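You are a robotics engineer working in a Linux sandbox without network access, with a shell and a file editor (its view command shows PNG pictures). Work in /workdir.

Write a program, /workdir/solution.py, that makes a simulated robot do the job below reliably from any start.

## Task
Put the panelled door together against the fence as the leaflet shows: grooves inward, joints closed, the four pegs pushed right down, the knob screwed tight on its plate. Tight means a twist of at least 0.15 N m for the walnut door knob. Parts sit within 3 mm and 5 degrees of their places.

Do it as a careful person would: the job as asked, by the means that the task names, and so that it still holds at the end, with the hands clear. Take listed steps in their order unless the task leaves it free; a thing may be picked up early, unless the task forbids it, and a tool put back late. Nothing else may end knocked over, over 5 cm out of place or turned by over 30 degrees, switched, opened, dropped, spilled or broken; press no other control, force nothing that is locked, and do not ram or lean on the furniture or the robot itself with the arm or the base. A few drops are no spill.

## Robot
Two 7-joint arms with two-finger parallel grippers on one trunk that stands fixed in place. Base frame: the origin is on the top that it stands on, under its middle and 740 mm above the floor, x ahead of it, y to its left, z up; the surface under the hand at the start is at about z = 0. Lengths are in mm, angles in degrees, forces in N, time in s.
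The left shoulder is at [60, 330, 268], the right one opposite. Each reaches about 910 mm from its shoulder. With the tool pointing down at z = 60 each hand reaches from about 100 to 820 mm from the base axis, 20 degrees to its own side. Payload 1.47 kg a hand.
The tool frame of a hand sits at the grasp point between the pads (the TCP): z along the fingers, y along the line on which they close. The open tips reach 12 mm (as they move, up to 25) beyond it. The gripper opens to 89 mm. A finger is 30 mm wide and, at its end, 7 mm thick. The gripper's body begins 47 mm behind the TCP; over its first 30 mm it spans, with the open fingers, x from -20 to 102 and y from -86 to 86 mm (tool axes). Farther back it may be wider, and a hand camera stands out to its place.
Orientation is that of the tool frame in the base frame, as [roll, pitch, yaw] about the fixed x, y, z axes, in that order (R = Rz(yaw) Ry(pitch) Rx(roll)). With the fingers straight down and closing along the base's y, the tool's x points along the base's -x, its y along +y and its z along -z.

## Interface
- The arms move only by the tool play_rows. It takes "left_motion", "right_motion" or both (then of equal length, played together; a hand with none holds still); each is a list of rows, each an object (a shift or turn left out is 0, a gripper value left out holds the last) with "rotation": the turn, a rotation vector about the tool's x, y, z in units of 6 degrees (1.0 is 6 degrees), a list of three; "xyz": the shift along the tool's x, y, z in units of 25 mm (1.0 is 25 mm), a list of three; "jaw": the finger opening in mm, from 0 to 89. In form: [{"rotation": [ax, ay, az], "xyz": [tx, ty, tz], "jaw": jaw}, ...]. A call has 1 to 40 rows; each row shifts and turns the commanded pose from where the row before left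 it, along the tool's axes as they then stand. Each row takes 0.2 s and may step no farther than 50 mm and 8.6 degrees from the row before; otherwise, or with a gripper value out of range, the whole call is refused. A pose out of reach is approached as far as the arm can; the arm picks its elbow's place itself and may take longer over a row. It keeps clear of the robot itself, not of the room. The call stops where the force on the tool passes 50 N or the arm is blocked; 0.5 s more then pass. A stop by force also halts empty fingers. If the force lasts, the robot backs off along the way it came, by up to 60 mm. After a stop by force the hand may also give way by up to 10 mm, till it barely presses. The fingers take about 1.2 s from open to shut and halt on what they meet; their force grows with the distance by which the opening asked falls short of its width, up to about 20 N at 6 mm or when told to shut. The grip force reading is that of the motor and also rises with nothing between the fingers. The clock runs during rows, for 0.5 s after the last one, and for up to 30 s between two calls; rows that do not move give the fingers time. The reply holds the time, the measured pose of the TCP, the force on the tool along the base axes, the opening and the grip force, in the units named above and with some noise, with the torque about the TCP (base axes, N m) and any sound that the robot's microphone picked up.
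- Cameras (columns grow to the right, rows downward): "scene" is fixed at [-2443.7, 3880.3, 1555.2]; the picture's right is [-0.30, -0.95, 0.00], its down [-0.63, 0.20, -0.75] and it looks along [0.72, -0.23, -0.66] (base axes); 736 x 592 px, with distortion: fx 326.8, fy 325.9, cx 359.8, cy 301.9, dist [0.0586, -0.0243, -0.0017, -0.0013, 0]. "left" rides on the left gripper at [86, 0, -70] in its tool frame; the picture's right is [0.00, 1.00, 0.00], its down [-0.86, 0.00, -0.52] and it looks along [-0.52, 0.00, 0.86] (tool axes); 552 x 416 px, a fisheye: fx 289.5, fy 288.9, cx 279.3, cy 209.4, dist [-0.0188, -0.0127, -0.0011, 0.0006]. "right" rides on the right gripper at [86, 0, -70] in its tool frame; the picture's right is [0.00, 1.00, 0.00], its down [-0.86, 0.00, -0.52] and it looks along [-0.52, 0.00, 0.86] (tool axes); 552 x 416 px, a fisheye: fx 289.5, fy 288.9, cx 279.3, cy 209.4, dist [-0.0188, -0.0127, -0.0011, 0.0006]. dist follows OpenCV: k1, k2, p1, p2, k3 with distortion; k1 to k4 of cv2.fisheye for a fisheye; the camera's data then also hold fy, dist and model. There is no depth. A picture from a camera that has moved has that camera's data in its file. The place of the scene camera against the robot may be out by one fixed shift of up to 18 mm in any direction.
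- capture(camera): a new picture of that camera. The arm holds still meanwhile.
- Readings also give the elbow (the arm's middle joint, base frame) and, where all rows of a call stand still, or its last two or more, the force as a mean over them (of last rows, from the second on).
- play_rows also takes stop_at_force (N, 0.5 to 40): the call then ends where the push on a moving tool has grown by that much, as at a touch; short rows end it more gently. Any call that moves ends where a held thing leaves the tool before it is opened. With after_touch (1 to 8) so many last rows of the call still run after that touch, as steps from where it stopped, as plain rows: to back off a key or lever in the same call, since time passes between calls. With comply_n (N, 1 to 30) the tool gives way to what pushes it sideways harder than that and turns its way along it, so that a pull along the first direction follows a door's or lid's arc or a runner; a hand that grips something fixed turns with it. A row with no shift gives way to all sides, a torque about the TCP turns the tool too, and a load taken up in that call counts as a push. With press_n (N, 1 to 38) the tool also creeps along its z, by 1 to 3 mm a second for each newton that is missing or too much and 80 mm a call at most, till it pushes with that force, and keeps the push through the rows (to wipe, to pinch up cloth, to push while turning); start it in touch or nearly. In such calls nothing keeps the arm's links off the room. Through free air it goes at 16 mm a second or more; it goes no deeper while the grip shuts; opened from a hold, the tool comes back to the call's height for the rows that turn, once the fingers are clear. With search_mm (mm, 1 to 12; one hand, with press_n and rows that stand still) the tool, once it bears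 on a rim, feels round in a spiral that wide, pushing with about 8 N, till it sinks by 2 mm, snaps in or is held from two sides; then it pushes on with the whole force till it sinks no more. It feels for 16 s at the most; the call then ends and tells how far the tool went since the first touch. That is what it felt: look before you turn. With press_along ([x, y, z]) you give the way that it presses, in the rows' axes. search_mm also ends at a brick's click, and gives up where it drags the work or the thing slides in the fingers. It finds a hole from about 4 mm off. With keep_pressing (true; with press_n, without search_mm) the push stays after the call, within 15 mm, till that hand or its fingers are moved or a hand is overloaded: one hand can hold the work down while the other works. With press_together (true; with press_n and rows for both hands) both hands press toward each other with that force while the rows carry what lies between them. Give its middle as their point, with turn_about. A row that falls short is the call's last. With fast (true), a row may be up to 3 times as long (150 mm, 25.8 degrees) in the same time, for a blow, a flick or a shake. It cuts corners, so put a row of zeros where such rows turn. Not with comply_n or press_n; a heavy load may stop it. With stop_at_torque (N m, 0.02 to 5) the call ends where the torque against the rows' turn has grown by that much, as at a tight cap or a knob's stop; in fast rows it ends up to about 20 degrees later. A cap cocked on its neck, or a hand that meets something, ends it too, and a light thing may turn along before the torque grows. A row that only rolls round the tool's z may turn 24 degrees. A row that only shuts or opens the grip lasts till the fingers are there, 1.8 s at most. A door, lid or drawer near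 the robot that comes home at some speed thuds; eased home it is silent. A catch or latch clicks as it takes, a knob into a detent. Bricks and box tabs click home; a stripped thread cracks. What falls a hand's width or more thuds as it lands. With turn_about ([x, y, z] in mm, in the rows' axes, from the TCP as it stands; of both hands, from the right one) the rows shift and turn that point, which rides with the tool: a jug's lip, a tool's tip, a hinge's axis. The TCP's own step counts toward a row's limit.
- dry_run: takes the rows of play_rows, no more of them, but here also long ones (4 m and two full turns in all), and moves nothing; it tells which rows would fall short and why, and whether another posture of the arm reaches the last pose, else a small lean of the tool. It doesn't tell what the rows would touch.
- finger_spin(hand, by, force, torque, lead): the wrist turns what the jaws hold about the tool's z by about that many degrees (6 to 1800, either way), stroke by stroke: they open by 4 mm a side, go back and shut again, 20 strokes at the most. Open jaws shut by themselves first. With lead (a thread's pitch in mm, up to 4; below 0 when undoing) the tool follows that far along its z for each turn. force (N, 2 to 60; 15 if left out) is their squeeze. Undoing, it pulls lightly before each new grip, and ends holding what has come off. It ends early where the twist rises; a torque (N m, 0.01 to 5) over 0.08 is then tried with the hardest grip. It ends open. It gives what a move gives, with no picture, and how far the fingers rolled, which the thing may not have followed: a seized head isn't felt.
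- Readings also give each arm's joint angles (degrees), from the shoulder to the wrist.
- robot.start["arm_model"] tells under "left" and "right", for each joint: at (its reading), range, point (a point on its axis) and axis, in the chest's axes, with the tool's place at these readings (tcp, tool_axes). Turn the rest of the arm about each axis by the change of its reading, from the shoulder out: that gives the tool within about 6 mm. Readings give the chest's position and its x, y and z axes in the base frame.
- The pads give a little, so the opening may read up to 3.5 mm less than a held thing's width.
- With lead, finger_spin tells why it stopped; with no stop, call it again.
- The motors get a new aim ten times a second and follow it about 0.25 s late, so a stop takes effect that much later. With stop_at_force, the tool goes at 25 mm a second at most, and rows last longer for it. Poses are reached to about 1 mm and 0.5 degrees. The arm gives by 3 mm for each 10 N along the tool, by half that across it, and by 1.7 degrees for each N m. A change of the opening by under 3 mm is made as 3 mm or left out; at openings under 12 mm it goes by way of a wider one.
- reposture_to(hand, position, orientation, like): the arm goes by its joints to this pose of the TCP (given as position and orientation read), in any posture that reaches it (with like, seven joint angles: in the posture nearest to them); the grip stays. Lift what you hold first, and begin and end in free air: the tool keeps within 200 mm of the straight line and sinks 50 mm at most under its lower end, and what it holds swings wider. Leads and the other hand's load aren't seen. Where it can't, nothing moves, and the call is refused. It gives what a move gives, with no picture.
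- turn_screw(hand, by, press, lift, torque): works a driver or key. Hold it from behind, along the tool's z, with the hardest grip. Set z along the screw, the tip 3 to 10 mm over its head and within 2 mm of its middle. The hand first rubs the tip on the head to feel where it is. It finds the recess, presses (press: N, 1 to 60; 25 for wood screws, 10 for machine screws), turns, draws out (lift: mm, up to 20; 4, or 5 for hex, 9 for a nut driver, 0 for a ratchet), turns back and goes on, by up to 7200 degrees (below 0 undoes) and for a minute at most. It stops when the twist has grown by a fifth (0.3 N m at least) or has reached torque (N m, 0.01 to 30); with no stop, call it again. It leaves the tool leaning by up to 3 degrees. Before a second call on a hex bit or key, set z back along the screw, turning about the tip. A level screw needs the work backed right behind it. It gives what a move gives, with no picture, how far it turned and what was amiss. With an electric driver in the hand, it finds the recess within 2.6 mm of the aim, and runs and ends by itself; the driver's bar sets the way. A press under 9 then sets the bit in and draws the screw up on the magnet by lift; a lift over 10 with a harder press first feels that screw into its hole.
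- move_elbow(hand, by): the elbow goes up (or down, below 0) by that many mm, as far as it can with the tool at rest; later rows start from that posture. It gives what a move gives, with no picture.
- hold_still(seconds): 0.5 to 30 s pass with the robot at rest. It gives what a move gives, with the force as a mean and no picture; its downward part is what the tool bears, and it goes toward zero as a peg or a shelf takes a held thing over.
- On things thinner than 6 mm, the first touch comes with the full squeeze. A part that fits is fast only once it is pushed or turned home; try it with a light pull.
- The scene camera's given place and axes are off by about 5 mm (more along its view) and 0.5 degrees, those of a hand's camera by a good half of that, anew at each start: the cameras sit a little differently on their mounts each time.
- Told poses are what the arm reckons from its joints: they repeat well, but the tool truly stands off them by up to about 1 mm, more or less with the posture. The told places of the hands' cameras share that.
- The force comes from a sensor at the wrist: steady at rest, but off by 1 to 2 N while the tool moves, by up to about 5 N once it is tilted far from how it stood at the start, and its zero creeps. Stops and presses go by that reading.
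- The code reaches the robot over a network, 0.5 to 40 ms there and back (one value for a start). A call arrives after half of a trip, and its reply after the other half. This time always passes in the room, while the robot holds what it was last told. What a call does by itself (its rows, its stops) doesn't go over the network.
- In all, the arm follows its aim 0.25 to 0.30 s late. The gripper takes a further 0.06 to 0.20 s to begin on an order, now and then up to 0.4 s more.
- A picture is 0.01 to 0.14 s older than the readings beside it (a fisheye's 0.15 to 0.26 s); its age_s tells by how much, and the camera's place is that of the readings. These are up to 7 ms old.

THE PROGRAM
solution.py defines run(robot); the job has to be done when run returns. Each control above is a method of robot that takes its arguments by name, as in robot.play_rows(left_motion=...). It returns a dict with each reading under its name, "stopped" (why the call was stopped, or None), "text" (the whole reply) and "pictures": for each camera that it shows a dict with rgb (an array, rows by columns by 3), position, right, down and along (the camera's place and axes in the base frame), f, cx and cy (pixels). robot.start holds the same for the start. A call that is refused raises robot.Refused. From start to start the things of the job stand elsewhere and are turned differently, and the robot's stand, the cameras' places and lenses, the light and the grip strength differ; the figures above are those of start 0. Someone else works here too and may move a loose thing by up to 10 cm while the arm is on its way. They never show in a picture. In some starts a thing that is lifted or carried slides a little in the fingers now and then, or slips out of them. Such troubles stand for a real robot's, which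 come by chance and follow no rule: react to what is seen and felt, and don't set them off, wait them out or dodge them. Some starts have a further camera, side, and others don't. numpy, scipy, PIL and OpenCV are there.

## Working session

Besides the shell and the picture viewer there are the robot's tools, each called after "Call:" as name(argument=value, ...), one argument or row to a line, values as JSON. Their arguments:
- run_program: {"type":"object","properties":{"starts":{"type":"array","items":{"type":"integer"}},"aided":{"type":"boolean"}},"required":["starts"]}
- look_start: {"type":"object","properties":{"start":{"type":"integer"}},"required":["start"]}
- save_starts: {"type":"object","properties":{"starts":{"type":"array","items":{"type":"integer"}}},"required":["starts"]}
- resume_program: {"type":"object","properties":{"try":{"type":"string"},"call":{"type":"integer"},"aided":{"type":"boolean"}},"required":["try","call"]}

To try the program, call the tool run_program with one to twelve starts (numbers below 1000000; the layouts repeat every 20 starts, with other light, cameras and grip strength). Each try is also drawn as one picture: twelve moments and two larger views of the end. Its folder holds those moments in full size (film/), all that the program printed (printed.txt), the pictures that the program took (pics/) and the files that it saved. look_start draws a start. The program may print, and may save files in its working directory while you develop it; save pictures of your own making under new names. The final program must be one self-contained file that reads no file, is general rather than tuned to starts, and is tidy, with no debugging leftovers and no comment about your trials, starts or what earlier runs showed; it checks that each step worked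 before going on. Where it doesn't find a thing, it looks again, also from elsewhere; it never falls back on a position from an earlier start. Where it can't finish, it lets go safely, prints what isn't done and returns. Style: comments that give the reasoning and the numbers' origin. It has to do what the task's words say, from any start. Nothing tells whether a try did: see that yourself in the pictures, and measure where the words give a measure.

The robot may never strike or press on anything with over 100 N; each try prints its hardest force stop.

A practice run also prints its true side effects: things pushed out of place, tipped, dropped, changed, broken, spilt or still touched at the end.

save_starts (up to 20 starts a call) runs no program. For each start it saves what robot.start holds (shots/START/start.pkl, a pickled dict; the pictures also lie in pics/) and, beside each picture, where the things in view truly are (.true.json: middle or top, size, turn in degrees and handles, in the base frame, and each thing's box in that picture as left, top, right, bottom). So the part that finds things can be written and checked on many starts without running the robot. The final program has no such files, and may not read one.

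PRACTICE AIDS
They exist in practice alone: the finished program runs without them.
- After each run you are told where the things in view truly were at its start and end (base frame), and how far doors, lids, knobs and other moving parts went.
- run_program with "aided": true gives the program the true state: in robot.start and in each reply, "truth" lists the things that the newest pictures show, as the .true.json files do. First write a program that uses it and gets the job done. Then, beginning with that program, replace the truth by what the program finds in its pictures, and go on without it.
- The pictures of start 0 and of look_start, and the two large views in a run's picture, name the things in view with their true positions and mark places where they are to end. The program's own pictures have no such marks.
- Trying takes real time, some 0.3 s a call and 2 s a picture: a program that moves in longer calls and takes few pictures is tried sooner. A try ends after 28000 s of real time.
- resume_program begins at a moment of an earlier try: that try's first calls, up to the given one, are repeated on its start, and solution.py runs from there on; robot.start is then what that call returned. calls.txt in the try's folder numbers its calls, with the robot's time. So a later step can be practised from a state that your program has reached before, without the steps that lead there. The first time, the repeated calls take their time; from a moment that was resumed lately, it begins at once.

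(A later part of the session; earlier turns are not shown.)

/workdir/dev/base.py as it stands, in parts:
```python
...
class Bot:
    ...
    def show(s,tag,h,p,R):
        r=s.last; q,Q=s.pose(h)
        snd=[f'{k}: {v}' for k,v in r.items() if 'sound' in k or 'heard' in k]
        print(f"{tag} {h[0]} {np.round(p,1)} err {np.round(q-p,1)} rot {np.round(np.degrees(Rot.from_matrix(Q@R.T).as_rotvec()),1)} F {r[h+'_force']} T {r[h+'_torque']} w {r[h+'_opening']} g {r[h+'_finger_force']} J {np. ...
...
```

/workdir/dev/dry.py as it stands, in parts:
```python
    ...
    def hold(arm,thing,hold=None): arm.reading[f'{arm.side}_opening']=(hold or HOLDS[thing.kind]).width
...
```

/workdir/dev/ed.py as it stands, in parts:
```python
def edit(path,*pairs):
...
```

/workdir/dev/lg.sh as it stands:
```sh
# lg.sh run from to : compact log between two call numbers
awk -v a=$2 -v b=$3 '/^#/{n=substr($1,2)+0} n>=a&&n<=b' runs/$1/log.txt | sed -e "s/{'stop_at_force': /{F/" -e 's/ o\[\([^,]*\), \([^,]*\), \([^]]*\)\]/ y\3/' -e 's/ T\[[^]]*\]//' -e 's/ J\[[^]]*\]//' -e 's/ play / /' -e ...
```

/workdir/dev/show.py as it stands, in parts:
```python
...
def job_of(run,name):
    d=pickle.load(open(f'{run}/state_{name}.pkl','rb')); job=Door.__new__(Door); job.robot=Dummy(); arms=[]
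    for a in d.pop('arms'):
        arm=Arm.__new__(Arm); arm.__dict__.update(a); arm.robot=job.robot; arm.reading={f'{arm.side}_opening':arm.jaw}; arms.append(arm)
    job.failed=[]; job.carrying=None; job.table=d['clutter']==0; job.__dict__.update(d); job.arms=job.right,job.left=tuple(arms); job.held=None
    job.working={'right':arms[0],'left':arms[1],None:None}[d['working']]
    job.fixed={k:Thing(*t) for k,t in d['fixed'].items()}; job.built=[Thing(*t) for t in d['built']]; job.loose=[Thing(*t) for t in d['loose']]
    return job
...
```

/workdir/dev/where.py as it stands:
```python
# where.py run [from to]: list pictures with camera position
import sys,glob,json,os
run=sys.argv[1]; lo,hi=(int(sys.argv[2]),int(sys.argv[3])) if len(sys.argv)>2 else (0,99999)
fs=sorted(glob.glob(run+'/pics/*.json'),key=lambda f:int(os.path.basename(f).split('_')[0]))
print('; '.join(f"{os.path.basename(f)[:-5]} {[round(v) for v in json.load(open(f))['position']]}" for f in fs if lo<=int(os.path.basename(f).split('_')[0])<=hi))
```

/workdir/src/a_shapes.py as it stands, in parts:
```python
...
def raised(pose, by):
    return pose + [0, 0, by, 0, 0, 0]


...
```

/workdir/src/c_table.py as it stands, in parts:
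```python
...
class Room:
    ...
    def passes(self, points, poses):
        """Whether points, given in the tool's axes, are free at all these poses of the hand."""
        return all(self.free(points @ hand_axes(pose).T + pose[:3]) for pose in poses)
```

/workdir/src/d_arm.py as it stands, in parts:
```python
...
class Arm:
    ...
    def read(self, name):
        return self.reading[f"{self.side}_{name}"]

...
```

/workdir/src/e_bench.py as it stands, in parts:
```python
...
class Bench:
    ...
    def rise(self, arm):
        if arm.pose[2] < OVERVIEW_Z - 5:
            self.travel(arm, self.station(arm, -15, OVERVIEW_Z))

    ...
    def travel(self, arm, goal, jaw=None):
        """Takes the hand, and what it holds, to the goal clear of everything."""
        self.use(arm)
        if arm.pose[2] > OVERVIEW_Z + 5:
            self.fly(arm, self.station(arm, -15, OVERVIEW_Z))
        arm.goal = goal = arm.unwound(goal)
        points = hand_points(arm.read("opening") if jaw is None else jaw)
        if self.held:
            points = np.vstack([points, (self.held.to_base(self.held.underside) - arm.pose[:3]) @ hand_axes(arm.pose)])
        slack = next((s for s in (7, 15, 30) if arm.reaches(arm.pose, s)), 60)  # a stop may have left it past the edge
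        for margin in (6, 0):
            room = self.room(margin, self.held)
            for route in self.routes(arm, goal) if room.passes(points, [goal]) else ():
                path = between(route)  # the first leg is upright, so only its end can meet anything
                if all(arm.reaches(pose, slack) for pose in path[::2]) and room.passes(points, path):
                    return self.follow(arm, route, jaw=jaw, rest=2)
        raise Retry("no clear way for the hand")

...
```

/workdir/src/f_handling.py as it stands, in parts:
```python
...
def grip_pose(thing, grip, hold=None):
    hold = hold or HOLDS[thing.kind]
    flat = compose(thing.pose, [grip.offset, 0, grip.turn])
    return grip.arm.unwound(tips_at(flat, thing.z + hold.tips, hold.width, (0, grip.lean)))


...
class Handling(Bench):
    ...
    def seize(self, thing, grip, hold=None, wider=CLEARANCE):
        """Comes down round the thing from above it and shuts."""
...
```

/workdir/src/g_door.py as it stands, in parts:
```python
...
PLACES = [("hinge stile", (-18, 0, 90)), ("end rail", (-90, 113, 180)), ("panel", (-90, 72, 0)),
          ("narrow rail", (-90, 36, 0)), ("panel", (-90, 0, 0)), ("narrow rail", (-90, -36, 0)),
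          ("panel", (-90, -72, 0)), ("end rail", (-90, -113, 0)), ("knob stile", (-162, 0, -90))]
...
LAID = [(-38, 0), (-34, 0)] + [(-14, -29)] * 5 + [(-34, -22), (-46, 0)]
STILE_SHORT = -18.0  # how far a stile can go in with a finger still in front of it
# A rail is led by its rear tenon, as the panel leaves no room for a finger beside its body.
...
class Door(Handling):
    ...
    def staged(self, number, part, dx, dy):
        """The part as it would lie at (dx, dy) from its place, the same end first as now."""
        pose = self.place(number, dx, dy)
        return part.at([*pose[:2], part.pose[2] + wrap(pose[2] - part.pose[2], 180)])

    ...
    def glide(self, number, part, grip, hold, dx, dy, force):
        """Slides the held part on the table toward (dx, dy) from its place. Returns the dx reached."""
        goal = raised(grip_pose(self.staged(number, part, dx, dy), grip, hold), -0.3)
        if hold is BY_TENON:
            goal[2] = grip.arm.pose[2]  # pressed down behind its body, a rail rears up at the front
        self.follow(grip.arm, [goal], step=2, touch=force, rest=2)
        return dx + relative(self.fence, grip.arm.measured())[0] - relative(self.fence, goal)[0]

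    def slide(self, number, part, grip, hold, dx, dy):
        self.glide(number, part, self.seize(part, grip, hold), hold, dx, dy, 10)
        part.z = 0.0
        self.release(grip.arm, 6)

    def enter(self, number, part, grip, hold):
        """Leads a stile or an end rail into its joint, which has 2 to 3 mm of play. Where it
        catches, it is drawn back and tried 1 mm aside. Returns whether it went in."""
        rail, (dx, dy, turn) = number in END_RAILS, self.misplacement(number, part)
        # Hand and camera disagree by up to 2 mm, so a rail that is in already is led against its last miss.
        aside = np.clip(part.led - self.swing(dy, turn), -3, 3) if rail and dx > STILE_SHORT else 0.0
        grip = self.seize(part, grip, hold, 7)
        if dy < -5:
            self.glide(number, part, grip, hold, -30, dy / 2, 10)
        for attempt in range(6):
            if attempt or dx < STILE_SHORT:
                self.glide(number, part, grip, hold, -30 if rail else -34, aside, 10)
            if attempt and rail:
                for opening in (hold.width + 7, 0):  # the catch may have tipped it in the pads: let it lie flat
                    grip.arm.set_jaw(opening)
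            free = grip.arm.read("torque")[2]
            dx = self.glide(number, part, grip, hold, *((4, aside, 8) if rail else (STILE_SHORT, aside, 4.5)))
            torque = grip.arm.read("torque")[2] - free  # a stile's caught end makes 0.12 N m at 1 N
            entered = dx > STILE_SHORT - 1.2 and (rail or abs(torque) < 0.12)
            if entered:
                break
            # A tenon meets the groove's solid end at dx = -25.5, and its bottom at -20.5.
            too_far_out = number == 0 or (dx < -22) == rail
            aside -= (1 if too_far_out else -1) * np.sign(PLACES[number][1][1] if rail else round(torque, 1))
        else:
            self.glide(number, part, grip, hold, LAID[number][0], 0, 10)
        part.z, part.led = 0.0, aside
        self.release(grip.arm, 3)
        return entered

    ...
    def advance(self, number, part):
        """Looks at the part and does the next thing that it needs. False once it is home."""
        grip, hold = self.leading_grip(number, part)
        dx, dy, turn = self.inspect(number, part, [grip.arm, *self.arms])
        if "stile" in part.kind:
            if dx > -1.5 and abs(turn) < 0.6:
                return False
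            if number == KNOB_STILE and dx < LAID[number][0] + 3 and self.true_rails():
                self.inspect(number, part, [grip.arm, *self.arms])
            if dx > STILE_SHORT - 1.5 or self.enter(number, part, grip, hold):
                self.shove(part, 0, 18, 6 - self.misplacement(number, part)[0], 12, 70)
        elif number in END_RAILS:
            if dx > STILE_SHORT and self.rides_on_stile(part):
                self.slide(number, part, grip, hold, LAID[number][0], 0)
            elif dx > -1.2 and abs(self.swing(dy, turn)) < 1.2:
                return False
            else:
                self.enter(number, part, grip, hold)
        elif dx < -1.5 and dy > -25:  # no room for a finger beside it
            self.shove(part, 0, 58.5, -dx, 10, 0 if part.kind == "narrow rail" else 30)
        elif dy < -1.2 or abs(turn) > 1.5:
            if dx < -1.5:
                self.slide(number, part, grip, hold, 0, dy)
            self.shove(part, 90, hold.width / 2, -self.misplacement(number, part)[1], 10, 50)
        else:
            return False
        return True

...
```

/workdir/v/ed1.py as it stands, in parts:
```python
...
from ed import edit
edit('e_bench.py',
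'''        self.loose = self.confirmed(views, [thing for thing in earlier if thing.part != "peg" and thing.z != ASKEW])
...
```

View /workdir/v/a.png

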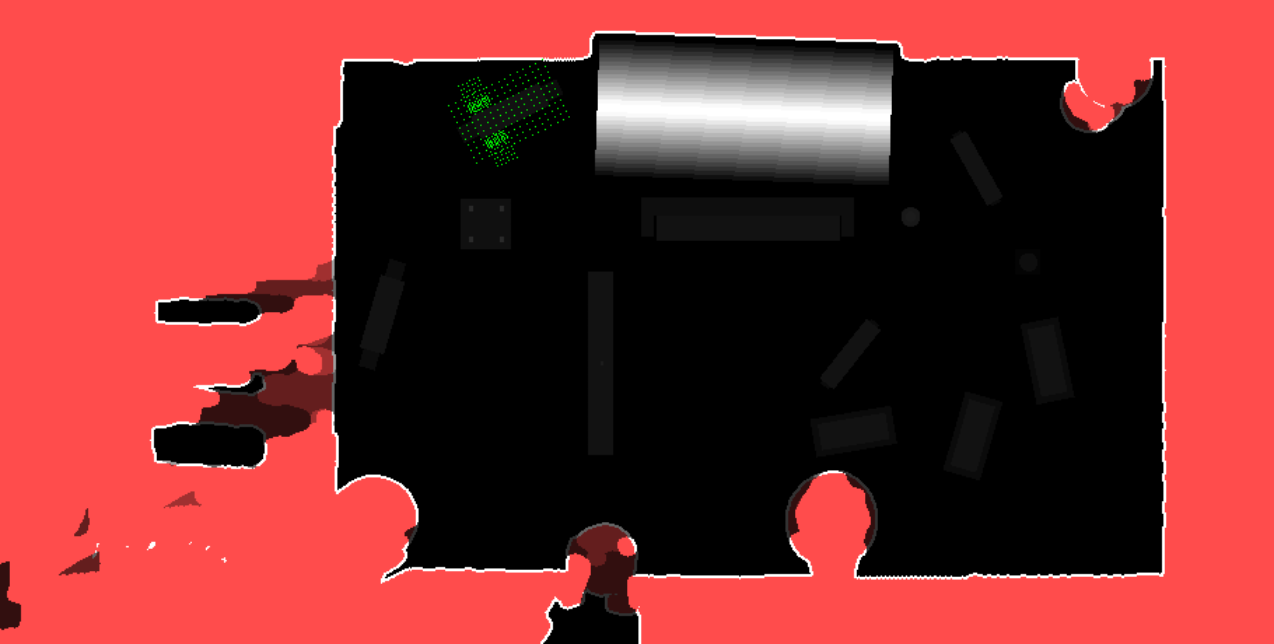

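```bash
cd /workdir && W=150 bash dev/lg.sh 052_start155 370 410 x | grep -v '^#.*cap' | cut -c1-125 | head -60; echo; W=150 bash dev/lg.sh 052_start158 85 197 x | grep -E '^(>|<| |R)|F[0-9]' | grep -v '^<' | cut -c1-125 | head -90
```

```text
< peg[408. 292.9 0.1]z4
> seize peg[408. 292.9 0.1]z4 G(left,0.0,150)
#371 l {F8.0} t729.6 p[408.6,293.4,53.0] y-29.9 F[0.2,-0.2,0.2] w18.0 g0.0 
#372 l t730.8 p[408.5,293.4,53.0] y-29.9 F[0.2,-0.3,0.1] w7.9 g23.1 
#373 l t731.7 p[407.9,293.1,85.1] y-29.8 F[0.0,-0.5,-0.2] w7.9 g22.7 
#374 l t733.7 p[413.9,-3.2,84.1] y-49.1 F[0.4,-0.2,0.3] w7.9 g22.6 
#375 l t735.9 p[417.8,-172.5,86.6] y-59.8 F[0.3,-0.3,0.0] w7.9 g22.8 
> thread left hole[ 417.1 -171.8 90.1]z18 (0,0) 0.0 18.0
< hole[ 417.3 -171.5 90.1]z18
#377 l t737.1 p[411.8,-160.8,78.8] y-59.8 F[0.3,-0.3,0.4] w7.9 g22.9 
#378 l {F4.0} t740.0 p[412.0,-160.8,66.6] y-59.8 F[0.4,0.0,0.7] w7.9 g22.5 stopped in row 12 (left hand): the force on the to
#379 l t741.0 p[412.0,-160.9,78.3] y-59.8 F[0.3,-0.1,-0.3] w7.9 g22.9 
#380 l t742.0 p[410.3,-160.2,78.6] y-60.3 F[0.3,-0.4,-0.2] w7.9 g22.9 
#381 l {F4.0} t744.7 p[411.1,-160.3,66.9] y-60.3 F[0.4,-0.2,0.7] w7.9 g22.5 stopped in row 11 (left hand): the force on the t
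#382 l t745.6 p[411.1,-161.0,79.1] y-60.3 F[0.3,0.1,-0.3] w7.9 g22.7 
#383 l t746.6 p[411.9,-162.1,78.5] y-59.8 F[0.1,0.0,0.1] w7.9 g23.1 
#384 l {F4.0} t749.3 p[412.1,-161.9,66.9] y-59.8 F[0.4,0.1,0.8] w7.9 g23.7 stopped in row 11 (left hand): the force on the to
#385 l t750.2 p[412.0,-161.7,78.4] y-59.8 F[0.3,-0.3,-0.3] w7.9 g22.5 
#386 l t751.2 p[410.9,-161.6,79.4] y-59.8 F[0.3,0.0,-0.1] w7.9 g22.8 
#387 l {F4.0} t754.1 p[411.1,-161.8,66.8] y-59.8 F[0.4,-0.2,0.8] w7.9 g22.9 stopped in row 12 (left hand): the force on the t
#388 l t755.1 p[410.8,-161.4,79.2] y-59.8 F[0.4,-0.5,0.3] w7.9 g22.9 
#389 l t756.0 p[413.0,-161.2,78.5] y-59.8 F[0.0,-0.1,0.1] w7.9 g23.2 
#390 l {F4.0} t759.0 p[413.4,-161.4,66.9] y-59.8 F[0.5,-0.4,0.5] w7.9 g22.8 stopped in row 12 (left hand): the force on the t
#391 l t759.9 p[413.4,-161.4,79.3] y-59.8 F[0.4,-0.2,0.0] w7.9 g22.8 
#392 l t760.9 p[410.5,-162.2,78.7] y-60.3 F[0.5,0.1,0.3] w7.9 g23.5 
#393 l {F4.0} t763.7 p[411.1,-162.0,66.8] y-60.2 F[0.4,0.0,0.5] w7.9 g22.9 stopped in row 12 (left hand): the force on the to
#394 l t764.8 p[410.2,-161.7,78.8] y-59.9 F[-0.1,0.0,-0.1] w7.9 g23.4 
#395 l t765.7 p[412.2,-160.5,78.4] y-60.0 F[0.4,0.0,0.2] w7.9 g22.2 
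#396 l {F4.0} t768.8 p[412.5,-160.6,66.8] y-59.9 F[0.6,0.1,0.3] w7.9 g22.3 stopped in row 12 (left hand): the force on the to
#397 l t769.7 p[412.7,-160.6,78.1] y-59.9 F[0.6,0.2,0.2] w7.9 g22.4 
#398 l t770.7 p[410.2,-159.1,79.6] y-59.9 F[0.5,0.1,-0.2] w7.9 g22.5 
#399 l {F4.0} t773.5 p[410.6,-159.2,66.7] y-59.9 F[0.4,0.4,0.6] w7.9 g22.5 stopped in row 11 (left hand): the force on the to
#400 l t774.4 p[410.2,-159.0,78.7] y-59.9 F[0.2,-0.1,-0.4] w7.9 g23.0 
#401 l t775.4 p[412.6,-163.0,78.7] y-60.0 F[0.6,-0.3,0.1] w7.9 g23.1 
#402 l {F4.0} t778.3 p[412.9,-163.9,66.9] y-59.9 F[0.4,-0.1,0.5] w7.9 g23.1 stopped in row 12 (left hand): the force on the t
#403 l t779.3 p[413.0,-163.6,79.3] y-59.9 F[0.6,0.0,0.0] w7.9 g22.5 
#404 l t780.3 p[409.3,-157.5,78.3] y-59.9 F[0.3,0.1,0.0] w7.9 g23.2 
#405 l {F4.0} t782.9 p[409.8,-157.9,66.8] y-59.9 F[0.5,-0.3,0.6] w7.9 g22.6 stopped in row 11 (left hand): the force on the t
#406 l t783.9 p[409.5,-157.5,78.8] y-59.9 F[0.5,-0.2,-0.1] w7.9 g22.1 
#407 l t784.8 p[413.8,-164.3,78.6] y-59.9 F[0.3,0.0,0.1] w7.9 g23.2 
#408 l {F4.0} t787.7 p[413.9,-165.1,66.9] y-59.9 F[0.3,-0.1,0.6] w7.9 g23.2 stopped in row 12 (left hand): the force on the t
#409 l t788.7 p[413.4,-164.3,79.3] y-59.9 F[0.5,0.1,-0.3] w7.9 g22.6 
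RETRY the peg does not go in build>step>peg>thread
> let_go
#410 l t789.4 p[413.6,-164.4,79.1] y-59.9 F[0.3,-0.2,-0.3] w7.9 g23.0 
> lay peg[ 419.1 -174.9 -29.9]z30 G(left,0.0,150) peg[ 470.4 -241.1 225. ]

> bring hinge stile[ 137.5 -160.5 202.5] ..
> take hinge stile[ 137.5 -160.5 202.5] G(left,0.0,0)
> seize hinge stile[ 137.8 -161.2 202.3] G(left,0.0,0)
#89 l {F8.0} t185.3 p[138.2,-161.4,26.7] y22.3 F[0.3,0.5,0.3] w46.1 g0.0 
> lay hinge stile[ 138.1 -161.5 202.3]z32 G(left,0.1,0) hinge stile[385. -60. 90.]
#93 l {F10.0} t193.8 p[385.2,-60.5,26.6] y-90.1 F[0.1,0.4,0.5] w36.0 g28.2 
> inspect 0 hinge stile[385.9 -58.1 89.9] ..
 off 0 [-37.46 1.48 0.01]
> enter 0 hinge stile[385.9 -59.1 89.9] G(left,0.0,0) ..
> seize hinge stile[385.9 -59.1 89.9] G(left,0.0,0) .. 7
#100 l {F8.0} t206.5 p[385.9,-59.8,27.8] y-90.1 F[0.3,0.3,0.4] w42.4 g0.1 
> glide 0 hinge stile[385.9 -58.8 89.9] G(left,-0.7,0) .. -34 0.0 10
#102 l {F10.0} t209.2 p[388.5,-61.1,27.9] y-90.0 F[0.4,0.3,0.3] w36.0 g27.6 
> glide 0 hinge stile[388.8 -60.5 89.9] G(left,-0.7,0) .. -18.0 0.0 4.5
#103 l {F4.5} t210.8 p[393.6,-61.3,27.7] y-90.5 F[0.0,0.6,0.6] w36.0 g27.5 stopped in row 5 (left hand): the force on the too
> glide 0 hinge stile[393.6 -60.6 89.5] G(left,-0.7,0) .. -34 1.0 10
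#104 l {F10.0} t212.3 p[389.6,-60.7,27.7] y-89.7 F[-0.8,1.3,5.1] w36.0 g27.5 
> glide 0 hinge stile[389.3 -59.6 89.9] G(left,-0.7,0) .. -18.0 1.0 4.5
#105 l {F4.5} t213.6 p[391.8,-60.3,27.4] y-89.6 F[0.4,1.1,0.9] w36.0 g28.1 stopped in row 4 (left hand): the force on the too
> glide 0 hinge stile[391.8 -59.6 90.4] G(left,-0.7,0) .. -34 1.0 10
#106 l {F10.0} t215.1 p[388.9,-60.3,27.5] y-90.1 F[0.3,1.1,2.3] w36.0 g27.9 
> glide 0 hinge stile[389.1 -59.6 89.9] G(left,-0.7,0) .. -18.0 1.0 4.5
#107 l {F4.5} t216.0 p[388.9,-60.3,27.4] y-90.1 F[0.2,0.8,1.1] w36.0 g27.7 stopped in row 2 (left hand): the force on the too
> glide 0 hinge stile[388.9 -59.6 89.9] G(left,-0.7,0) .. -34 1.0 10
#108 l {F10.0} t217.3 p[389.0,-60.7,27.4] y-90.1 F[0.4,0.0,2.3] w36.0 g27.8 
> glide 0 hinge stile[389.1 -59.8 89.9] G(left,-0.7,0) .. -18.0 1.0 4.5
#109 l {F4.5} t218.2 p[390.1,-60.1,27.5] y-90.3 F[-0.6,1.1,4.1] w36.0 g27.7 stopped in row 2 (left hand): the force on the to
> glide 0 hinge stile[390.1 -59.4 89.7] G(left,-0.7,0) .. -34 0.0 10
#110 l {F10.0} t219.4 p[389.3,-61.4,27.2] y-90.0 F[-0.1,3.5,6.4] w36.0 g28.1 
> glide 0 hinge stile[389.3 -60.6 89.9] G(left,-0.7,0) .. -18.0 0.0 4.5
#111 l {F4.5} t220.5 p[389.7,-61.2,27.2] y-90.0 F[0.4,1.3,3.4] w36.0 g27.7 stopped in row 3 (left hand): the force on the too
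> glide 0 hinge stile[389.7 -60.5 90. ] G(left,-0.7,0) .. -34 1.0 10
#112 l {F10.0} t221.7 p[389.0,-60.7,27.1] y-90.1 F[-0.2,0.9,3.9] w36.0 g27.9 
> glide 0 hinge stile[389.3 -59.6 89.9] G(left,-0.7,0) .. -18.0 1.0 4.5
#113 l {F4.5} t222.8 p[390.4,-60.8,27.1] y-90.1 F[0.6,1.6,2.9] w36.0 g27.9 stopped in row 3 (left hand): the force on the too
> glide 0 hinge stile[390.4 -60.1 89.9]z-1 G(left,-0.7,0) .. -38 0 10
#114 l {F10.0} t224.3 p[384.9,-61.1,26.9] y-90.0 F[-0.3,1.5,3.4] w36.0 g27.6 
> inspect 0 hinge stile[385.3 -60.6 89.9] ..
 off 0 [-37.67 -0.43 -0.07]
> enter 0 hinge stile[385.8 -61. 89.8] G(left,0.0,0) ..
> seize hinge stile[385.8 -61. 89.8] G(left,0.0,0) .. 7
#120 l {F8.0} t236.7 p[385.8,-61.4,26.8] y-90.3 F[0.5,0.2,0.3] w42.4 g0.0 
> glide 0 hinge stile[385.8 -60.5 89.8] G(left,-0.7,0) .. -34 0.0 10
#122 l {F10.0} t239.2 p[389.2,-60.8,27.9] y-90.2 F[0.3,0.1,0.4] w36.0 g27.8 
> glide 0 hinge stile[389.3 -60.3 89.8]z1 G(left,-0.7,0) .. -18.0 0.0 4.5
#123 l {F4.5} t240.9 p[394.0,-61.7,27.9] y-90.8 F[-1.5,0.1,2.6] w36.0 g29.0 stopped in row 6 (left hand): the force on the to
> glide 0 hinge stile[394. -61. 89.2]z1 G(left,-0.7,0) .. -34 1.0 10
#124 l {F10.0} t242.5 p[389.8,-59.8,27.9] y-89.4 F[0.7,0.2,3.6] w36.0 g28.1 
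> glide 0 hinge stile[389.5 -59.6 89.9] G(left,-0.7,0) .. -18.0 1.0 4.5
#125 l {F4.5} t243.7 p[391.3,-59.8,27.7] y-89.5 F[0.3,0.0,1.2] w36.0 g28.0 stopped in row 4 (left hand): the force on the too
> glide 0 hinge stile[391.3 -59.1 90.5]z1 G(left,-0.7,0) .. -34 2.0 10
#126 l {F10.0} t244.9 p[390.9,-59.9,27.5] y-89.8 F[1.5,0.6,2.8] w36.0 g28.2 
> glide 0 hinge stile[389.5 -58.6 89.9] G(left,-0.7,0) .. -18.0 2.0 4.5
#127 l {F4.5} t246.1 p[391.7,-59.6,27.6] y-90.3 F[-0.1,-0.7,3.8] w36.0 g28.0 stopped in row 4 (left hand): the force on the t
> glide 0 hinge stile[391.7 -58.9 89.7]z1 G(left,-0.7,0) .. -34 3.0 10
#128 l {F10.0} t247.5 p[390.1,-58.8,27.4] y-89.8 F[0.7,-0.6,2.8] w36.0 g27.8 
> glide 0 hinge stile[389.9 -57.9 90. ] G(left,-0.7,0) .. -18.0 3.0 4.5
#129 l {F4.5} t248.5 p[391.1,-58.2,27.5] y-89.7 F[1.6,0.1,3.5] w36.0 g27.6 stopped in row 3 (left hand): the force on the too
> glide 0 hinge stile[391.1 -57.5 90.3] G(left,-0.7,0) .. -34 3.0 10
#130 l {F10.0} t249.7 p[389.9,-57.9,27.3] y-90.1 F[1.4,-0.1,4.9] w36.0 g27.9 
> glide 0 hinge stile[389.5 -57.6 89.9] G(left,-0.7,0) .. -18.0 3.0 4.5
#131 l {F4.5} t250.9 p[390.1,-57.8,27.2] y-90.2 F[-0.7,2.4,4.7] w36.0 g27.7 stopped in row 3 (left hand): the force on the to
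> glide 0 hinge stile[390.1 -57.1 89.8] G(left,-0.7,0) .. -34 4.0 10
#132 l {F10.0} t252.0 p[389.8,-57.8,27.2] y-90.1 F[0.7,0.4,5.1] w36.0 g28.3 
> glide 0 hinge stile[389.5 -56.6 89.9] G(left,-0.7,0) .. -18.0 4.0 4.5
#133 l {F4.5} t253.2 p[390.4,-57.7,27.3] y-90.1 F[0.8,1.6,3.6] w36.0 g28.0 stopped in row 3 (left hand): the force on the too
> glide 0 hinge stile[390.4 -57. 89.9] G(left,-0.7,0) .. -38 0 10
#134 l {F10.0} t254.9 p[385.7,-60.9,27.2] y-90.2 F[0.6,1.3,5.6] w36.0 g27.7 
> inspect 0 hinge stile[385.5 -60.5 89.9] ..
 off 0 [-37.14 0.46 -0.19]
> enter 0 hinge stile[386.3 -60.1 89.7] G(left,0.0,0) ..
> seize hinge stile[386.3 -60.1 89.7] G(left,0.0,0) .. 7
#140 l {F8.0} t268.5 p[386.2,-59.7,27.8] y-90.4 F[0.5,0.4,0.3] w42.4 g0.0 
> glide 0 hinge stile[386.2 -60. 89.7] G(left,0.2,0) .. -34 0.0 10
#142 l {F10.0} t271.0 p[389.8,-60.9,28.5] y-90.4 F[-0.1,-0.5,2.0] w36.0 g28.1 
> glide 0 hinge stile[389.7 -60.8 89.8] G(left,0.2,0) .. -18.0 0.0 4.5
#143 l {F4.5} t272.1 p[390.8,-60.5,28.6] y-90.3 F[-0.1,1.7,3.7] w36.0 g28.0 stopped in row 3 (left hand): the force on the to
> glide 0 hinge stile[390.8 -60.7 89.7]z1 G(left,0.2,0) .. -34 1.0 10
#144 l {F10.0} t273.4 p[389.3,-60.4,28.6] y-90.3 F[1.3,-0.2,3.3] w36.0 g28.0 
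> glide 0 hinge stile[389.5 -59.5 89.9] G(left,0.2,0) .. -18.0 1.0 4.5
#145 l {F4.5} t274.4 p[389.0,-60.2,28.6] y-90.3 F[-0.5,1.3,3.7] w36.0 g27.7 stopped in row 2 (left hand): the force on the to
> glide 0 hinge stile[389. -60.4 89.7]z1 G(left,0.2,0) .. -34 0.0 10
#146 l {F10.0} t275.6 p[389.5,-60.4,28.6] y-90.0 F[-2.4,2.1,9.6] w36.0 g28.2 
> glide 0 hinge stile[389.5 -60.5 89.9] G(left,0.2,0) .. -18.0 0.0 4.5
#147 l {F4.5} t276.6 p[390.1,-60.3,28.7] y-89.9 F[0.4,0.4,0.3] w36.0 g27.9 stopped in row 2 (left hand): the force on the too
> glide 0 hinge stile[390.1 -60.5 90.1]z1 G(left,0.2,0) .. -34 0.0 10
#148 l {F10.0} t277.7 p[389.2,-60.4,28.8] y-89.8 F[0.8,-0.2,1.4] w36.0 g29.0 
> glide 0 hinge stile[389.3 -60.5 90. ] G(left,0.2,0) .. -18.0 0.0 4.5
#149 l {F4.5} t278.7 p[389.2,-60.3,28.8] y-89.9 F[0.3,0.4,3.6] w36.0 g27.8 stopped in row 2 (left hand): the force on the too
> glide 0 hinge stile[389.2 -60.5 90.1]z1 G(left,0.2,0) .. -34 0.0 10
```

```bash
cd /workdir && grep -h EXCESS runs/052_*/log.txt | awk '{k=$2; v=$NF; if($2=="end")k="rail"; n[k]++; if(!(k in lo)||v<lo[k])lo[k]=v; if(!(k in hi)||v>hi[k])hi[k]=v} END{for(k in n)print k,n[k],lo[k],hi[k]}'; for s in 145 147 153 154 155 156 158 159 165 167; do echo $s $(awk '/^> square_up/{f=1} f&&/SQ/{n++} END{print n/2}' runs/052_start$s/log.txt); done; awk '/^> square_up/{f=1} f' runs/052_start147/log.txt | grep -E 'SQ|> push' | cut -c1-200
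```

```text
rail 22 -2.6 -1.1
knob 10 -0.5 0.3
peg 40 -2.4 0.3
145 2
147 2
153 2
154 2
155 3
156 2
158 5
159 2
165 3
167 2
  SQ right fence [ 490.09 -159.99   -0.09] [ 1.91 -0.61 -0.31] [  -5.63   -0.74 -359.35] [ 0.92 -0.93  0.78] [-0.78 -1.18  0.17]
  SQ right fence [ 490.09 -159.99   -0.09] [ 1.91 -0.61 -0.31] [  -5.87   -1.3  -359.35] [ 0.92 -0.99  0.79] [-3.73 -2.09  1.41]
> push [ 327.88 -292.82   89.91] 1.4903553046417224 15 14
> push [ 306.36 -161.79   -0.09] 9.725312430439715 12 70
  SQ right fence [ 489.97 -159.85   -0.09] [ 2.03 -0.74 -0.31] [  -5.75   -1.42 -359.35] [ 1.03 -0.01  0.1 ] [ 0.63 -2.21 -0.  ]
  SQ right fence [ 489.97 -159.85   -0.09] [ 2.03 -0.74 -0.31] [-1.02 -0.18 -0.19] [ 1.03 -0.27  0.  ] [-0.19 -0.07 -0.05]
```

```bash
cd /workdir && W=150 bash dev/lg.sh 052_start158 150 262 x | grep -E '^(>|<| |R)|F[0-9]' | grep -v -E '^<|^> glide' | cut -c1-110 | awk 'NR<8 || /off|RETRY|> (push|enter|fit)/ || (NR>52)' | head -60; python3 dev/where.py runs/052_start158 100 280
```

```text
#150 l {F10.0} t279.8 p[389.4,-60.5,28.7] y-90.1 F[-1.2,1.7,8.2] w36.0 g27.5 
#151 l {F4.5} t280.9 p[390.0,-60.6,28.5] y-90.3 F[0.1,1.3,1.5] w36.0 g28.2 stopped in row 3 (left hand): the f
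#152 l {F10.0} t282.0 p[390.0,-60.5,28.4] y-90.4 F[-0.4,-0.9,2.7] w36.0 g28.0 
#153 l {F4.5} t283.1 p[391.1,-59.1,28.5] y-90.2 F[0.8,1.0,3.7] w36.0 g28.0 stopped in row 3 (left hand): the f
#154 l {F10.0} t284.7 p[385.4,-61.1,28.7] y-90.1 F[2.1,1.7,8.2] w36.0 g27.8 
> inspect 0 hinge stile[385.5 -60.5 89.9] ..
 off 0 [-37.72 -0.74 -0.09]
> enter 0 hinge stile[385.8 -61.2 89.8] G(left,0.0,0) ..
 off 0 [-36.25 -0.17 0.67]
> enter 0 hinge stile[387.1 -60.7 90.5] G(left,0.0,0) ..
RETRY the hinge stile does not go home build>step>fit>settle
> fit 0
 off 0 [-37.25 0.3 -0.24]
> enter 0 hinge stile[386.3 -60.3 89.6] G(left,0.0,0) ..
#224 l {F8.0} t400.3 p[386.7,-59.5,27.9] y-90.2 F[-0.4,0.2,0.4] w42.8 g0.1 
#226 l {F10.0} t403.0 p[389.7,-60.4,27.7] y-90.5 F[-0.2,0.0,0.3] w36.0 g27.8 
#227 l {F4.5} t404.7 p[394.3,-60.3,27.8] y-90.9 F[-1.5,0.9,0.2] w36.0 g27.9 stopped in row 6 (left hand): the 
#228 l {F10.0} t406.2 p[390.5,-59.2,27.5] y-89.3 F[0.8,-0.3,2.0] w36.0 g27.8 
#229 l {F4.5} t407.6 p[393.2,-59.2,27.3] y-89.8 F[0.0,0.3,0.2] w36.0 g27.9 stopped in row 4 (left hand): the f
#230 l {F10.0} t408.9 p[389.2,-58.4,27.6] y-89.7 F[-0.1,1.2,2.2] w36.0 g27.6 
#231 l {F4.5} t409.9 p[389.4,-58.4,27.5] y-89.8 F[0.1,0.4,3.1] w36.0 g27.8 stopped in row 2 (left hand): the f
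#232 l {F10.0} t411.1 p[390.1,-58.6,27.4] y-90.3 F[0.8,0.8,2.3] w36.0 g28.0 
#233 l {F4.5} t412.2 p[391.0,-58.3,27.4] y-90.6 F[-0.7,0.1,1.7] w36.0 g28.4 stopped in row 3 (left hand): the 
#234 l {F10.0} t413.4 p[390.1,-58.0,27.5] y-89.9 F[-0.2,-0.4,4.8] w36.0 g28.8 
#235 l {F4.5} t414.6 p[393.0,-57.6,27.3] y-89.6 F[-0.4,-0.4,3.0] w36.0 g28.2 stopped in row 4 (left hand): the
#236 l {F10.0} t416.0 p[388.7,-57.6,27.1] y-90.0 F[-0.2,1.6,4.5] w36.0 g28.2 
#237 l {F4.5} t417.2 p[391.2,-57.9,27.0] y-90.1 F[0.3,0.2,0.6] w36.0 g27.8 stopped in row 4 (left hand): the f
#238 l {F10.0} t419.0 p[385.1,-60.1,26.9] y-90.6 F[-0.3,-0.3,0.4] w36.0 g28.0 
> inspect 0 hinge stile[385.3 -60.5 89.7] ..
 off 0 [-37.35 -0.94 -0.57]
> enter 0 hinge stile[386.2 -61.6 89.3] G(left,0.0,0) ..
> seize hinge stile[386.2 -61.6 89.3] G(left,0.0,0) .. 7
#244 l {F8.0} t431.4 p[386.4,-62.0,27.0] y-90.8 F[-0.4,-0.1,0.1] w42.4 g0.0 
#246 l {F10.0} t434.0 p[389.3,-61.6,26.9] y-90.2 F[-0.1,-0.1,0.0] w36.0 g27.7 
#247 l {F4.5} t435.5 p[394.1,-61.9,26.9] y-90.7 F[-2.2,0.4,0.5] w36.0 g28.1 stopped in row 5 (left hand): the 
#248 l {F10.0} t437.1 p[389.8,-59.7,26.8] y-89.6 F[-0.4,0.1,0.1] w36.0 g27.9 
#249 l {F4.5} t438.7 p[393.9,-60.3,26.9] y-89.8 F[-0.4,-0.1,0.1] w36.0 g28.1 stopped in row 5 (left hand): the
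#250 l {F10.0} t440.2 p[389.9,-60.7,27.7] y-89.9 F[-0.4,0.1,0.2] w36.0 g28.0 
#251 l {F4.5} t442.8 p[405.7,-60.7,27.1] y-89.8 F[-0.5,0.3,-0.2] w36.0 g28.2 
> push [387.66 -59.8 -0.13] 23.93650771759519 12 70
#255 l {F8.0} t451.3 p[367.6,-59.3,22.2] y-0.2 F[-0.1,-0.2,0.0] w70.4 g0.0 
#256 l {F12.0} t456.2 p[389.7,-60.4,21.5] y0.0 F[-10.7,1.4,3.2] w70.8 g0.7 
> inspect 0 hinge stile[422.7 -59.9 89.9] ..
 off 0 [-0.13 0.17 -0.03]
> fit 1
> find_groove end rail[392. 230.1 1.7]
> bring end rail[391.9 229.7 1.4] ..
> take end rail[391.9 229.7 1.4] G(right,-18.0,0)
106_left [325, -270, 145]; 109_left [218, -127, 144]; 118_left [386, -146, 144]; 120_left [458, -58, 164]; 143_left [458, -59, 165]; 165_left [458, -60, 164]; 187_left [458, -61, 164]; 209_left [458, -61, 164]; 235_right [486, -169, 390]; 238_right [476, -485, 389]; 240_right [400, -414, 389]; 243_right [478, -60, 390]; 247_right [336, -284, 390]; 250_left [478, 230, 390]; 253_left [394, 199, 390]; 256_left [458, -60, 165]; 278_left [458, -60, 166]
```

```bash
cd /workdir && for f in runs/041_*/log.txt runs/052_*/log.txt; do echo -n "$(echo $f | cut -d/ -f2 | cut -d_ -f2): "; for n in 0 1 7 8; do echo -n "$(grep -c "^> glide $n " $f)/$(grep -c "^> enter $n " $f) "; done; echo -n " pecks "; awk '/^> thread/{if(n)printf "%d ",n; n=0;f=1} /^> (press_top|knob|survey)/{f=0} f&&/stop_at_force.: 4.0/{n++} END{print n}' $f; done
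```

```text
start106: 4/1 2/1 3/1 2/1  pecks 1 1 1 1 1
start109: 2/1 2/1 3/1 2/1  pecks 1 1 1 1 1
start110: 8/1 3/2 3/1 2/1  pecks 1 1 1 1 2
start111: 15/2 2/1 3/1 2/1  pecks 1 1 1 1 1
start112: 2/1 2/1 6/2 15/2  pecks 1 1 1 1 1
start113: 2/1 2/1 4/2 2/1  pecks 1 1 1 1 1
start114: 2/1 2/1 4/2 6/1  pecks 1 1 1 1
start115: 4/1 3/2 4/2 2/1  pecks 1 1 1 1 1
start116: 12/1 2/1 3/1 2/1  pecks 1 1 1 1 1
start117: 4/1 2/1 3/1 4/1  pecks 1 2 1 1 1
start118: 15/2 6/3 4/2 15/2  pecks 1 1 1 1 1
start119: 2/1 3/2 5/1 2/1  pecks 1 1 1 1 1
start145: 4/1 2/1 5/2 2/1  pecks 2 2 1 1 1
start147: 28/3 2/1 3/1 2/1  pecks 1 1 1 1 1
start152: 2/1 0/0 0/0 0/0  pecks 
start153: 4/1 2/1 3/1 4/1  pecks 1 1 1 1 1
start154: 4/1 2/1 3/1 2/1  pecks 1 1 1 1 1
start155: 4/1 2/1 3/1 15/2  pecks 11 1 1 1 1 1
start156: 2/1 2/1 3/1 2/1  pecks 1 1 2 1 1
start157: 2/1 2/1 0/0 0/0  pecks 
start158: 84/7 2/1 3/1 15/2  pecks 3 1 1 1 1
start159: 2/1 2/1 3/1 2/1  pecks 1 1 1 1 1
start165: 4/1 2/1 3/1 2/1  pecks 1 1 2 1 1
start167: 6/1 2/1 4/2 2/1  pecks 1 1 1 1 1
```

```bash
cd /workdir && for r in 052_start155 052_start158 041_start112 ; do echo $r; awk '/^> enter 8/{f=1} /^=== state 9/{f=0} f' runs/$r/log.txt | grep -E 'stop_at_force.: (4.5|10)|off|^> glide' | sed -e "s/{'stop_at_force': /{F/" -e 's/ o\[\([^,]*\), \([^,]*\), \([^]]*\)\]/ r\1 y\3/' -e 's/ w[0-9].*e\[[^]]*\]//' -e 's/, /,/g' -e 's/^> glide.*\.\. \(.*\) [0-9.]*$/   to \1/' -e 's/ play / /' -e 's/ t[0-9.]* / /' | cut -c1-110 | paste - - | cut -c1-135| head -17; done;  awk '/^> enter 0/{f=1} /^=== state 1 /{f=0} f' runs/052_start147/log.txt | grep -E 'stop_at_force.: (4.5)|off' | sed -e "s/{'stop_at_force': /{F/" -e 's/ o\[\([^,]*\), \([^,]*\), \([^]]*\)\]/ r\1 y\3/' -e 's/ w[0-9].*e\[[^]]*\]//' -e 's/, /,/g' | cut -c1-130
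```

```text
052_start155
   to -34 0.0	#338 l {F10.0} p[243.3,-58.3,27.9] r-179.9 y-89.8 F[0.7,-1.4,1.8] T[-0.05,0.03,0.02]  
   to -18.0 0.0	#339 l {F4.5} p[244.5,-57.9,27.8] r-180.0 y-89.9 F[0.8,0.1,1.6] T[-0.28,-0.01,0.1] stopped in row 3 (left hand
   to -34 1.0	#340 l {F10.0} p[244.2,-58.0,27.8] r-180.0 y-90.0 F[0.2,0.1,5.0] T[0.03,-0.13,0.19]  
   to -18.0 1.0	#341 l {F4.5} p[244.2,-57.6,27.7] r179.9 y-90.0 F[-0.2,-0.1,1.6] T[-0.3,-0.04,-0.02] stopped in row 3 (left ha
   to -34 0.0	#342 l {F10.0} p[244.1,-57.7,27.7] r180.0 y-90.0 F[-0.7,1.9,5.3] T[-0.27,0.03,0.02]  
   to -18.0 0.0	#343 l {F4.5} p[245.1,-57.6,27.3] r179.9 y-90.1 F[1.4,0.6,3.9] T[-0.12,0.03,-0.04] stopped in row 3 (left hand
   to -34 -1.0	#344 l {F10.0} p[243.8,-58.5,27.5] r-179.8 y-90.0 F[1.4,2.0,5.8] T[-0.06,0.1,0.03]  
   to -18.0 -1.0	#345 l {F4.5} p[244.3,-58.6,27.4] r-179.9 y-90.1 F[1.3,0.7,4.2] T[0.1,0.01,0.03] stopped in row 3 (left hand):
   to -34 -1.0	#346 l {F10.0} p[244.3,-58.7,27.3] r-179.9 y-90.0 F[0.7,2.2,7.2] T[0.3,-0.03,0.05]  
   to -18.0 -1.0	#347 l {F4.5} p[245.9,-59.7,27.2] r-179.9 y-90.0 F[1.6,-0.1,4.4] T[0.31,0.05,-0.01] stopped in row 3 (left han
   to -34 -2.0	#348 l {F10.0} p[244.5,-60.0,27.0] r-179.9 y-90.1 F[1.9,1.7,7.4] T[0.29,0.05,0.01]  
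   to -18.0 -2.0	#349 l {F4.5} p[244.6,-59.9,27.0] r-179.9 y-90.1 F[-0.4,1.5,4.1] T[-0.13,0.0,-0.05] stopped in row 3 (left han
   to -46 0	#350 l {F10.0} p[236.0,-59.0,27.0] r180.0 y-90.0 F[-0.5,0.0,4.0] T[-0.05,0.01,-0.05] stopped in row 7 (left ha
  off 8 [-42.59  -0.53   0.2 ]	   to -34 0.0
#358 l {F10.0} p[243.4,-58.6,27.5] r179.8 y-90.2 F[-0.8,0.1,1.2] T[-0.05,-0.02,-0.04]  	   to -18.0 0.0
#359 l {F4.5} p[259.6,-58.6,27.4] r179.8 y-90.2 F[-0.6,0.0,1.4] T[0.3,-0.03,-0.01]  	  off 8 [-0.13 -0.18  0.07]
052_start158
   to -34 0.0	#565 l {F10.0} p[244.8,-59.3,28.2] r179.9 y-90.2 F[-1.1,0.9,0.1] T[-0.23,-0.19,0.02] stopped in row 8 (left ha
   to -18.0 0.0	#566 l {F4.5} p[258.9,-60.3,28.1] r179.9 y-90.3 F[-1.3,1.0,0.2] T[-0.24,-0.17,-0.03] stopped in row 10 (left h
   to -34 1.0	#567 l {F10.0} p[245.0,-58.7,27.9] r-180.0 y-90.3 F[-1.3,0.0,2.1] T[-0.24,-0.19,-0.02]  
   to -18.0 1.0	#568 l {F4.5} p[246.8,-58.0,27.9] r179.9 y-90.2 F[-1.2,1.1,0.5] T[-0.25,-0.19,0.0] stopped in row 3 (left hand
   to -34 1.0	#569 l {F10.0} p[245.0,-59.1,27.9] r-180.0 y-90.2 F[-0.7,0.0,1.8] T[-0.38,-0.22,0.04]  
   to -18.0 1.0	#570 l {F4.5} p[251.8,-58.0,27.7] r179.9 y-90.2 F[-1.0,0.8,0.1] T[-0.2,-0.17,0.02] stopped in row 6 (left hand
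   to -34 1.0	#571 l {F10.0} p[244.8,-59.4,27.5] r180.0 y-89.8 F[-1.2,0.9,2.8] T[0.01,-0.17,0.09]  
   to -18.0 1.0	#572 l {F4.5} p[247.8,-58.9,27.3] r-180.0 y-89.6 F[-0.7,0.6,2.3] T[0.11,-0.15,0.02] stopped in row 4 (left han
   to -34 0.0	#573 l {F10.0} p[245.0,-59.5,27.2] r180.0 y-90.4 F[-1.5,1.9,3.6] T[-0.25,-0.23,-0.03]  
   to -18.0 0.0	#574 l {F4.5} p[245.0,-59.5,27.2] r180.0 y-90.4 F[-1.4,0.8,0.4] T[-0.26,-0.21,0.02] stopped in row 2 (left han
   to -34 1.0	#575 l {F10.0} p[245.1,-59.1,27.2] r-180.0 y-90.4 F[-2.2,0.2,3.5] T[0.13,-0.19,0.08]  
   to -18.0 1.0	#576 l {F4.5} p[247.6,-57.6,27.3] r180.0 y-90.4 F[-1.0,2.4,2.5] T[-0.29,-0.16,-0.06] stopped in row 3 (left ha
   to -46 0	#577 l {F10.0} p[232.9,-60.4,27.1] r-179.9 y-89.7 F[-1.1,0.4,4.0] T[0.17,-0.23,0.07]  
  off 8 [-45.83  -0.44   0.25]	   to -34 0.0
#585 l {F10.0} p[245.4,-59.4,27.2] r-179.9 y-90.1 F[-1.5,0.6,-0.2] T[-0.16,-0.24,0.01]  	   to -18.0 0.0
#586 l {F4.5} p[261.0,-59.2,27.2] r-179.9 y-90.2 F[-4.1,0.7,0.4] T[0.01,-0.22,0.0]  	  off 8 [-0.17 -0.39 -0.04]
041_start112
   to -34 0.0	#361 r {F10.0} p[293.8,-208.5,27.7] r-179.9 y90.1 F[-0.6,-0.1,2.6] T[0.02,0.07,0.01]  
   to -18.0 0.0	#362 r {F4.5} p[301.2,-208.7,27.7] r-179.9 y90.0 F[-0.1,0.1,-0.3] T[0.04,-0.03,-0.02] stopped in row 6 (right 
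   to -34 0.0	#363 r {F10.0} p[294.8,-207.7,27.5] r-180.0 y90.1 F[1.3,0.7,2.7] T[-0.15,0.07,0.0]  
   to -18.0 0.0	#364 r {F4.5} p[294.4,-209.0,27.4] r-179.9 y90.0 F[-0.2,-0.8,0.9] T[0.09,0.0,0.06] stopped in row 3 (right han
   to -34 1.0	#365 r {F10.0} p[295.2,-207.3,27.6] r179.8 y90.1 F[0.1,-1.0,3.2] T[-0.31,0.1,-0.05]  
   to -18.0 1.0	#366 r {F4.5} p[296.7,-206.4,27.2] r179.7 y90.1 F[0.0,0.4,1.6] T[-0.23,0.05,-0.01] stopped in row 3 (right han
   to -34 1.0	#367 r {F10.0} p[294.4,-208.3,27.4] r-179.8 y90.1 F[0.7,1.0,2.9] T[-0.16,-0.05,0.02]  
   to -18.0 1.0	#368 r {F4.5} p[294.1,-208.6,27.5] r-179.6 y90.1 F[0.4,-0.4,-0.5] T[0.11,0.05,0.0] stopped in row 2 (right han
   to -34 1.0	#369 r {F10.0} p[295.0,-206.4,27.3] r180.0 y89.7 F[0.0,1.0,2.3] T[-0.28,0.09,-0.05]  
   to -18.0 1.0	#370 r {F4.5} p[297.7,-206.9,26.9] r179.9 y89.6 F[0.0,-0.3,0.8] T[0.11,0.06,0.02] stopped in row 3 (right hand
   to -34 2.0	#371 r {F10.0} p[294.0,-206.2,27.2] r179.9 y90.1 F[0.2,-0.1,3.5] T[-0.09,0.0,-0.03]  
   to -18.0 2.0	#372 r {F4.5} p[308.7,-206.7,27.0] r-180.0 y90.2 F[-0.7,0.0,-0.4] T[0.03,0.01,0.06] stopped in row 9 (right ha
   to -46 0	#373 r {F10.0} p[281.5,-207.7,27.0] r179.9 y90.1 F[0.3,-0.3,0.2] T[-0.14,0.04,0.0]  
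  off 8 [-46.71  -0.25   0.03]	  off 1 [ 0.3  -0.43 -0.05]
  off 7 [-0.29  1.25 -1.14]	   to 4 -1.8315167339802345
  off 7 [-0.18  0.21  0.08]	  off 8 [-46.73   0.96   0.06]
   to -34 0.0	#404 r {F10.0} p[294.1,-209.2,26.6] r180.0 y90.0 F[0.2,-0.1,-0.4] T[0.05,0.06,0.01]  
#80 play l {F4.5} t173.3 p[443.6,-161.1,27.6] r179.8 y-90.6 F[-1.1,0.7,0.6] T[-0.11,0.02,-0.15] stopped in row 5 (left hand): the 
#82 play l {F4.5} t176.3 p[442.5,-161.1,27.7] r-180.0 y-90.1 F[-0.4,0.2,1.2] T[-0.15,0.04,-0.08] stopped in row 5 (left hand): the
#84 play l {F4.5} t178.7 p[440.6,-158.5,27.3] r-179.9 y-89.7 F[0.3,0.1,1.9] T[0.11,0.01,-0.04] stopped in row 2 (left hand): the f
#86 play l {F4.5} t181.1 p[441.7,-158.4,27.2] r-180.0 y-90.1 F[0.1,-0.1,0.3] T[-0.08,-0.02,0.04] stopped in row 3 (left hand): the
#88 play l {F4.5} t183.8 p[441.6,-157.0,27.2] r180.0 y-90.1 F[0.1,-0.8,1.5] T[-0.05,-0.04,-0.01] stopped in row 4 (left hand): the
#90 play l {F4.5} t186.4 p[441.3,-158.5,27.2] r-180.0 y-90.3 F[0.4,-0.6,0.7] T[-0.07,-0.01,-0.01] stopped in row 4 (left hand): th
  off 0 [-38.59   0.81  -0.41]
#100 play l {F4.5} t206.1 p[448.5,-161.0,27.7] r180.0 y-90.2 F[0.2,-0.3,0.5] T[-0.15,0.02,0.03] stopped in row 7 (left hand): the 
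#102 play l {F4.5} t209.2 p[439.4,-160.3,27.4] r-180.0 y-90.3 F[0.3,0.3,0.7] T[-0.12,-0.03,0.05] stopped in row 3 (left hand): the
#104 play l {F4.5} t211.9 p[443.3,-162.5,27.4] r179.9 y-90.5 F[-0.8,0.4,0.9] T[-0.07,0.02,-0.12] stopped in row 5 (left hand): the
#106 play l {F4.5} t214.9 p[444.4,-159.8,27.1] r180.0 y-89.9 F[0.4,0.4,2.8] T[0.16,-0.03,-0.01] stopped in row 5 (left hand): the 
#108 play l {F4.5} t217.7 p[440.6,-160.0,27.1] r-179.9 y-89.9 F[0.1,0.1,0.4] T[-0.06,-0.03,0.02] stopped in row 4 (left hand): the
#110 play l {F4.5} t219.9 p[439.4,-158.8,27.1] r-180.0 y-90.4 F[0.4,0.2,1.2] T[0.04,-0.06,0.0] stopped in row 2 (left hand): the f
  off 0 [-38.48  -0.28  -0.57]
#120 play l {F4.5} t240.1 p[455.8,-160.6,27.9] r180.0 y-90.3 F[0.2,-0.4,1.1] T[0.06,0.02,0.03]  
  off 0 [-0.07  0.26 -0.07]
```

```bash
cd /workdir && python3 - <<'E'
import sys; sys.path.insert(0,'dev'); from ed import edit
edit('e_bench.py',
'''        for margin in (6, 0):
            room = self.room(margin, self.held)
''','''        # A small correction may have left the hand just inside a margin: at need, two steps go unchecked.
        for margin, first in ((6, 0), (0, 0), (0, 2)):
            room = self.room(margin, self.held)
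''',
'''and room.passes(points, path):
                    return self.follow''','''and room.passes(points, path[first:]):
                    return self.follow''')
edit('g_door.py',
'''STILE_SHORT = -18.0 ''','''GROOVE_END = 123.0  # a stile's groove ends with the mortise, 126 mm from its middle; 3 are kept to spare
STILE_SHORT = -18.0 ''',
'''        goal = raised(grip_pose(self.staged(number, part, dx, dy), grip, hold), -0.3)
''','''        # A long part chatters on the table. The hinge stile has no joint to keep level with, and is held over it.
        goal = raised(grip_pose(self.staged(number, part, dx, dy), grip, hold), -0.3 if number else 1.5)
''',
'''    def slide(self, number, part, grip, hold, dx, dy):
        self.glide(number, part, self.seize(part, grip, hold), hold, dx, dy, 10)
''','''    def slide(self, number, part, grip, hold, *stops):
        grip = self.seize(part, grip, hold)
        for dx, dy in stops:
            self.glide(number, part, grip, hold, dx, dy, 10)
''',
'''            if attempt and rail:
''','''            if attempt and number:
''',
'''self.slide(number, part, grip, hold, LAID[number][0], 0)''','''self.slide(number, part, grip, hold, (LAID[number][0], 0))''',
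'''                self.slide(number, part, grip, hold, 0, dy)
''','''                dy = max(dy, hold.width / 2 - GROOVE_END - PLACES[number][1][1])
                self.slide(number, part, grip, hold, (-8, dy), (0, dy))  # the tongue enters at -4.5
''')
E
awk 'length>120' src/*.py
cat > v/t152.py <<'E'
exec(open('/workdir/dev/show.py').read())
job=job_of('runs/052_start152','r90')
job.follow=lambda arm,route,**k: print(np.array(route).round(0))
t=time.time(); job.rise(job.left); print(time.time()-t)
E
python3 v/t152.py; python3 dev/mk.py dev/m6.py
```

```text
[[625. 162.  74. 116.   0.  -0.]
 [388. 242.  74. 165.   0.   0.]
 [388. 242. 320. 165.   0.   0.]]
0.5405869483947754
```

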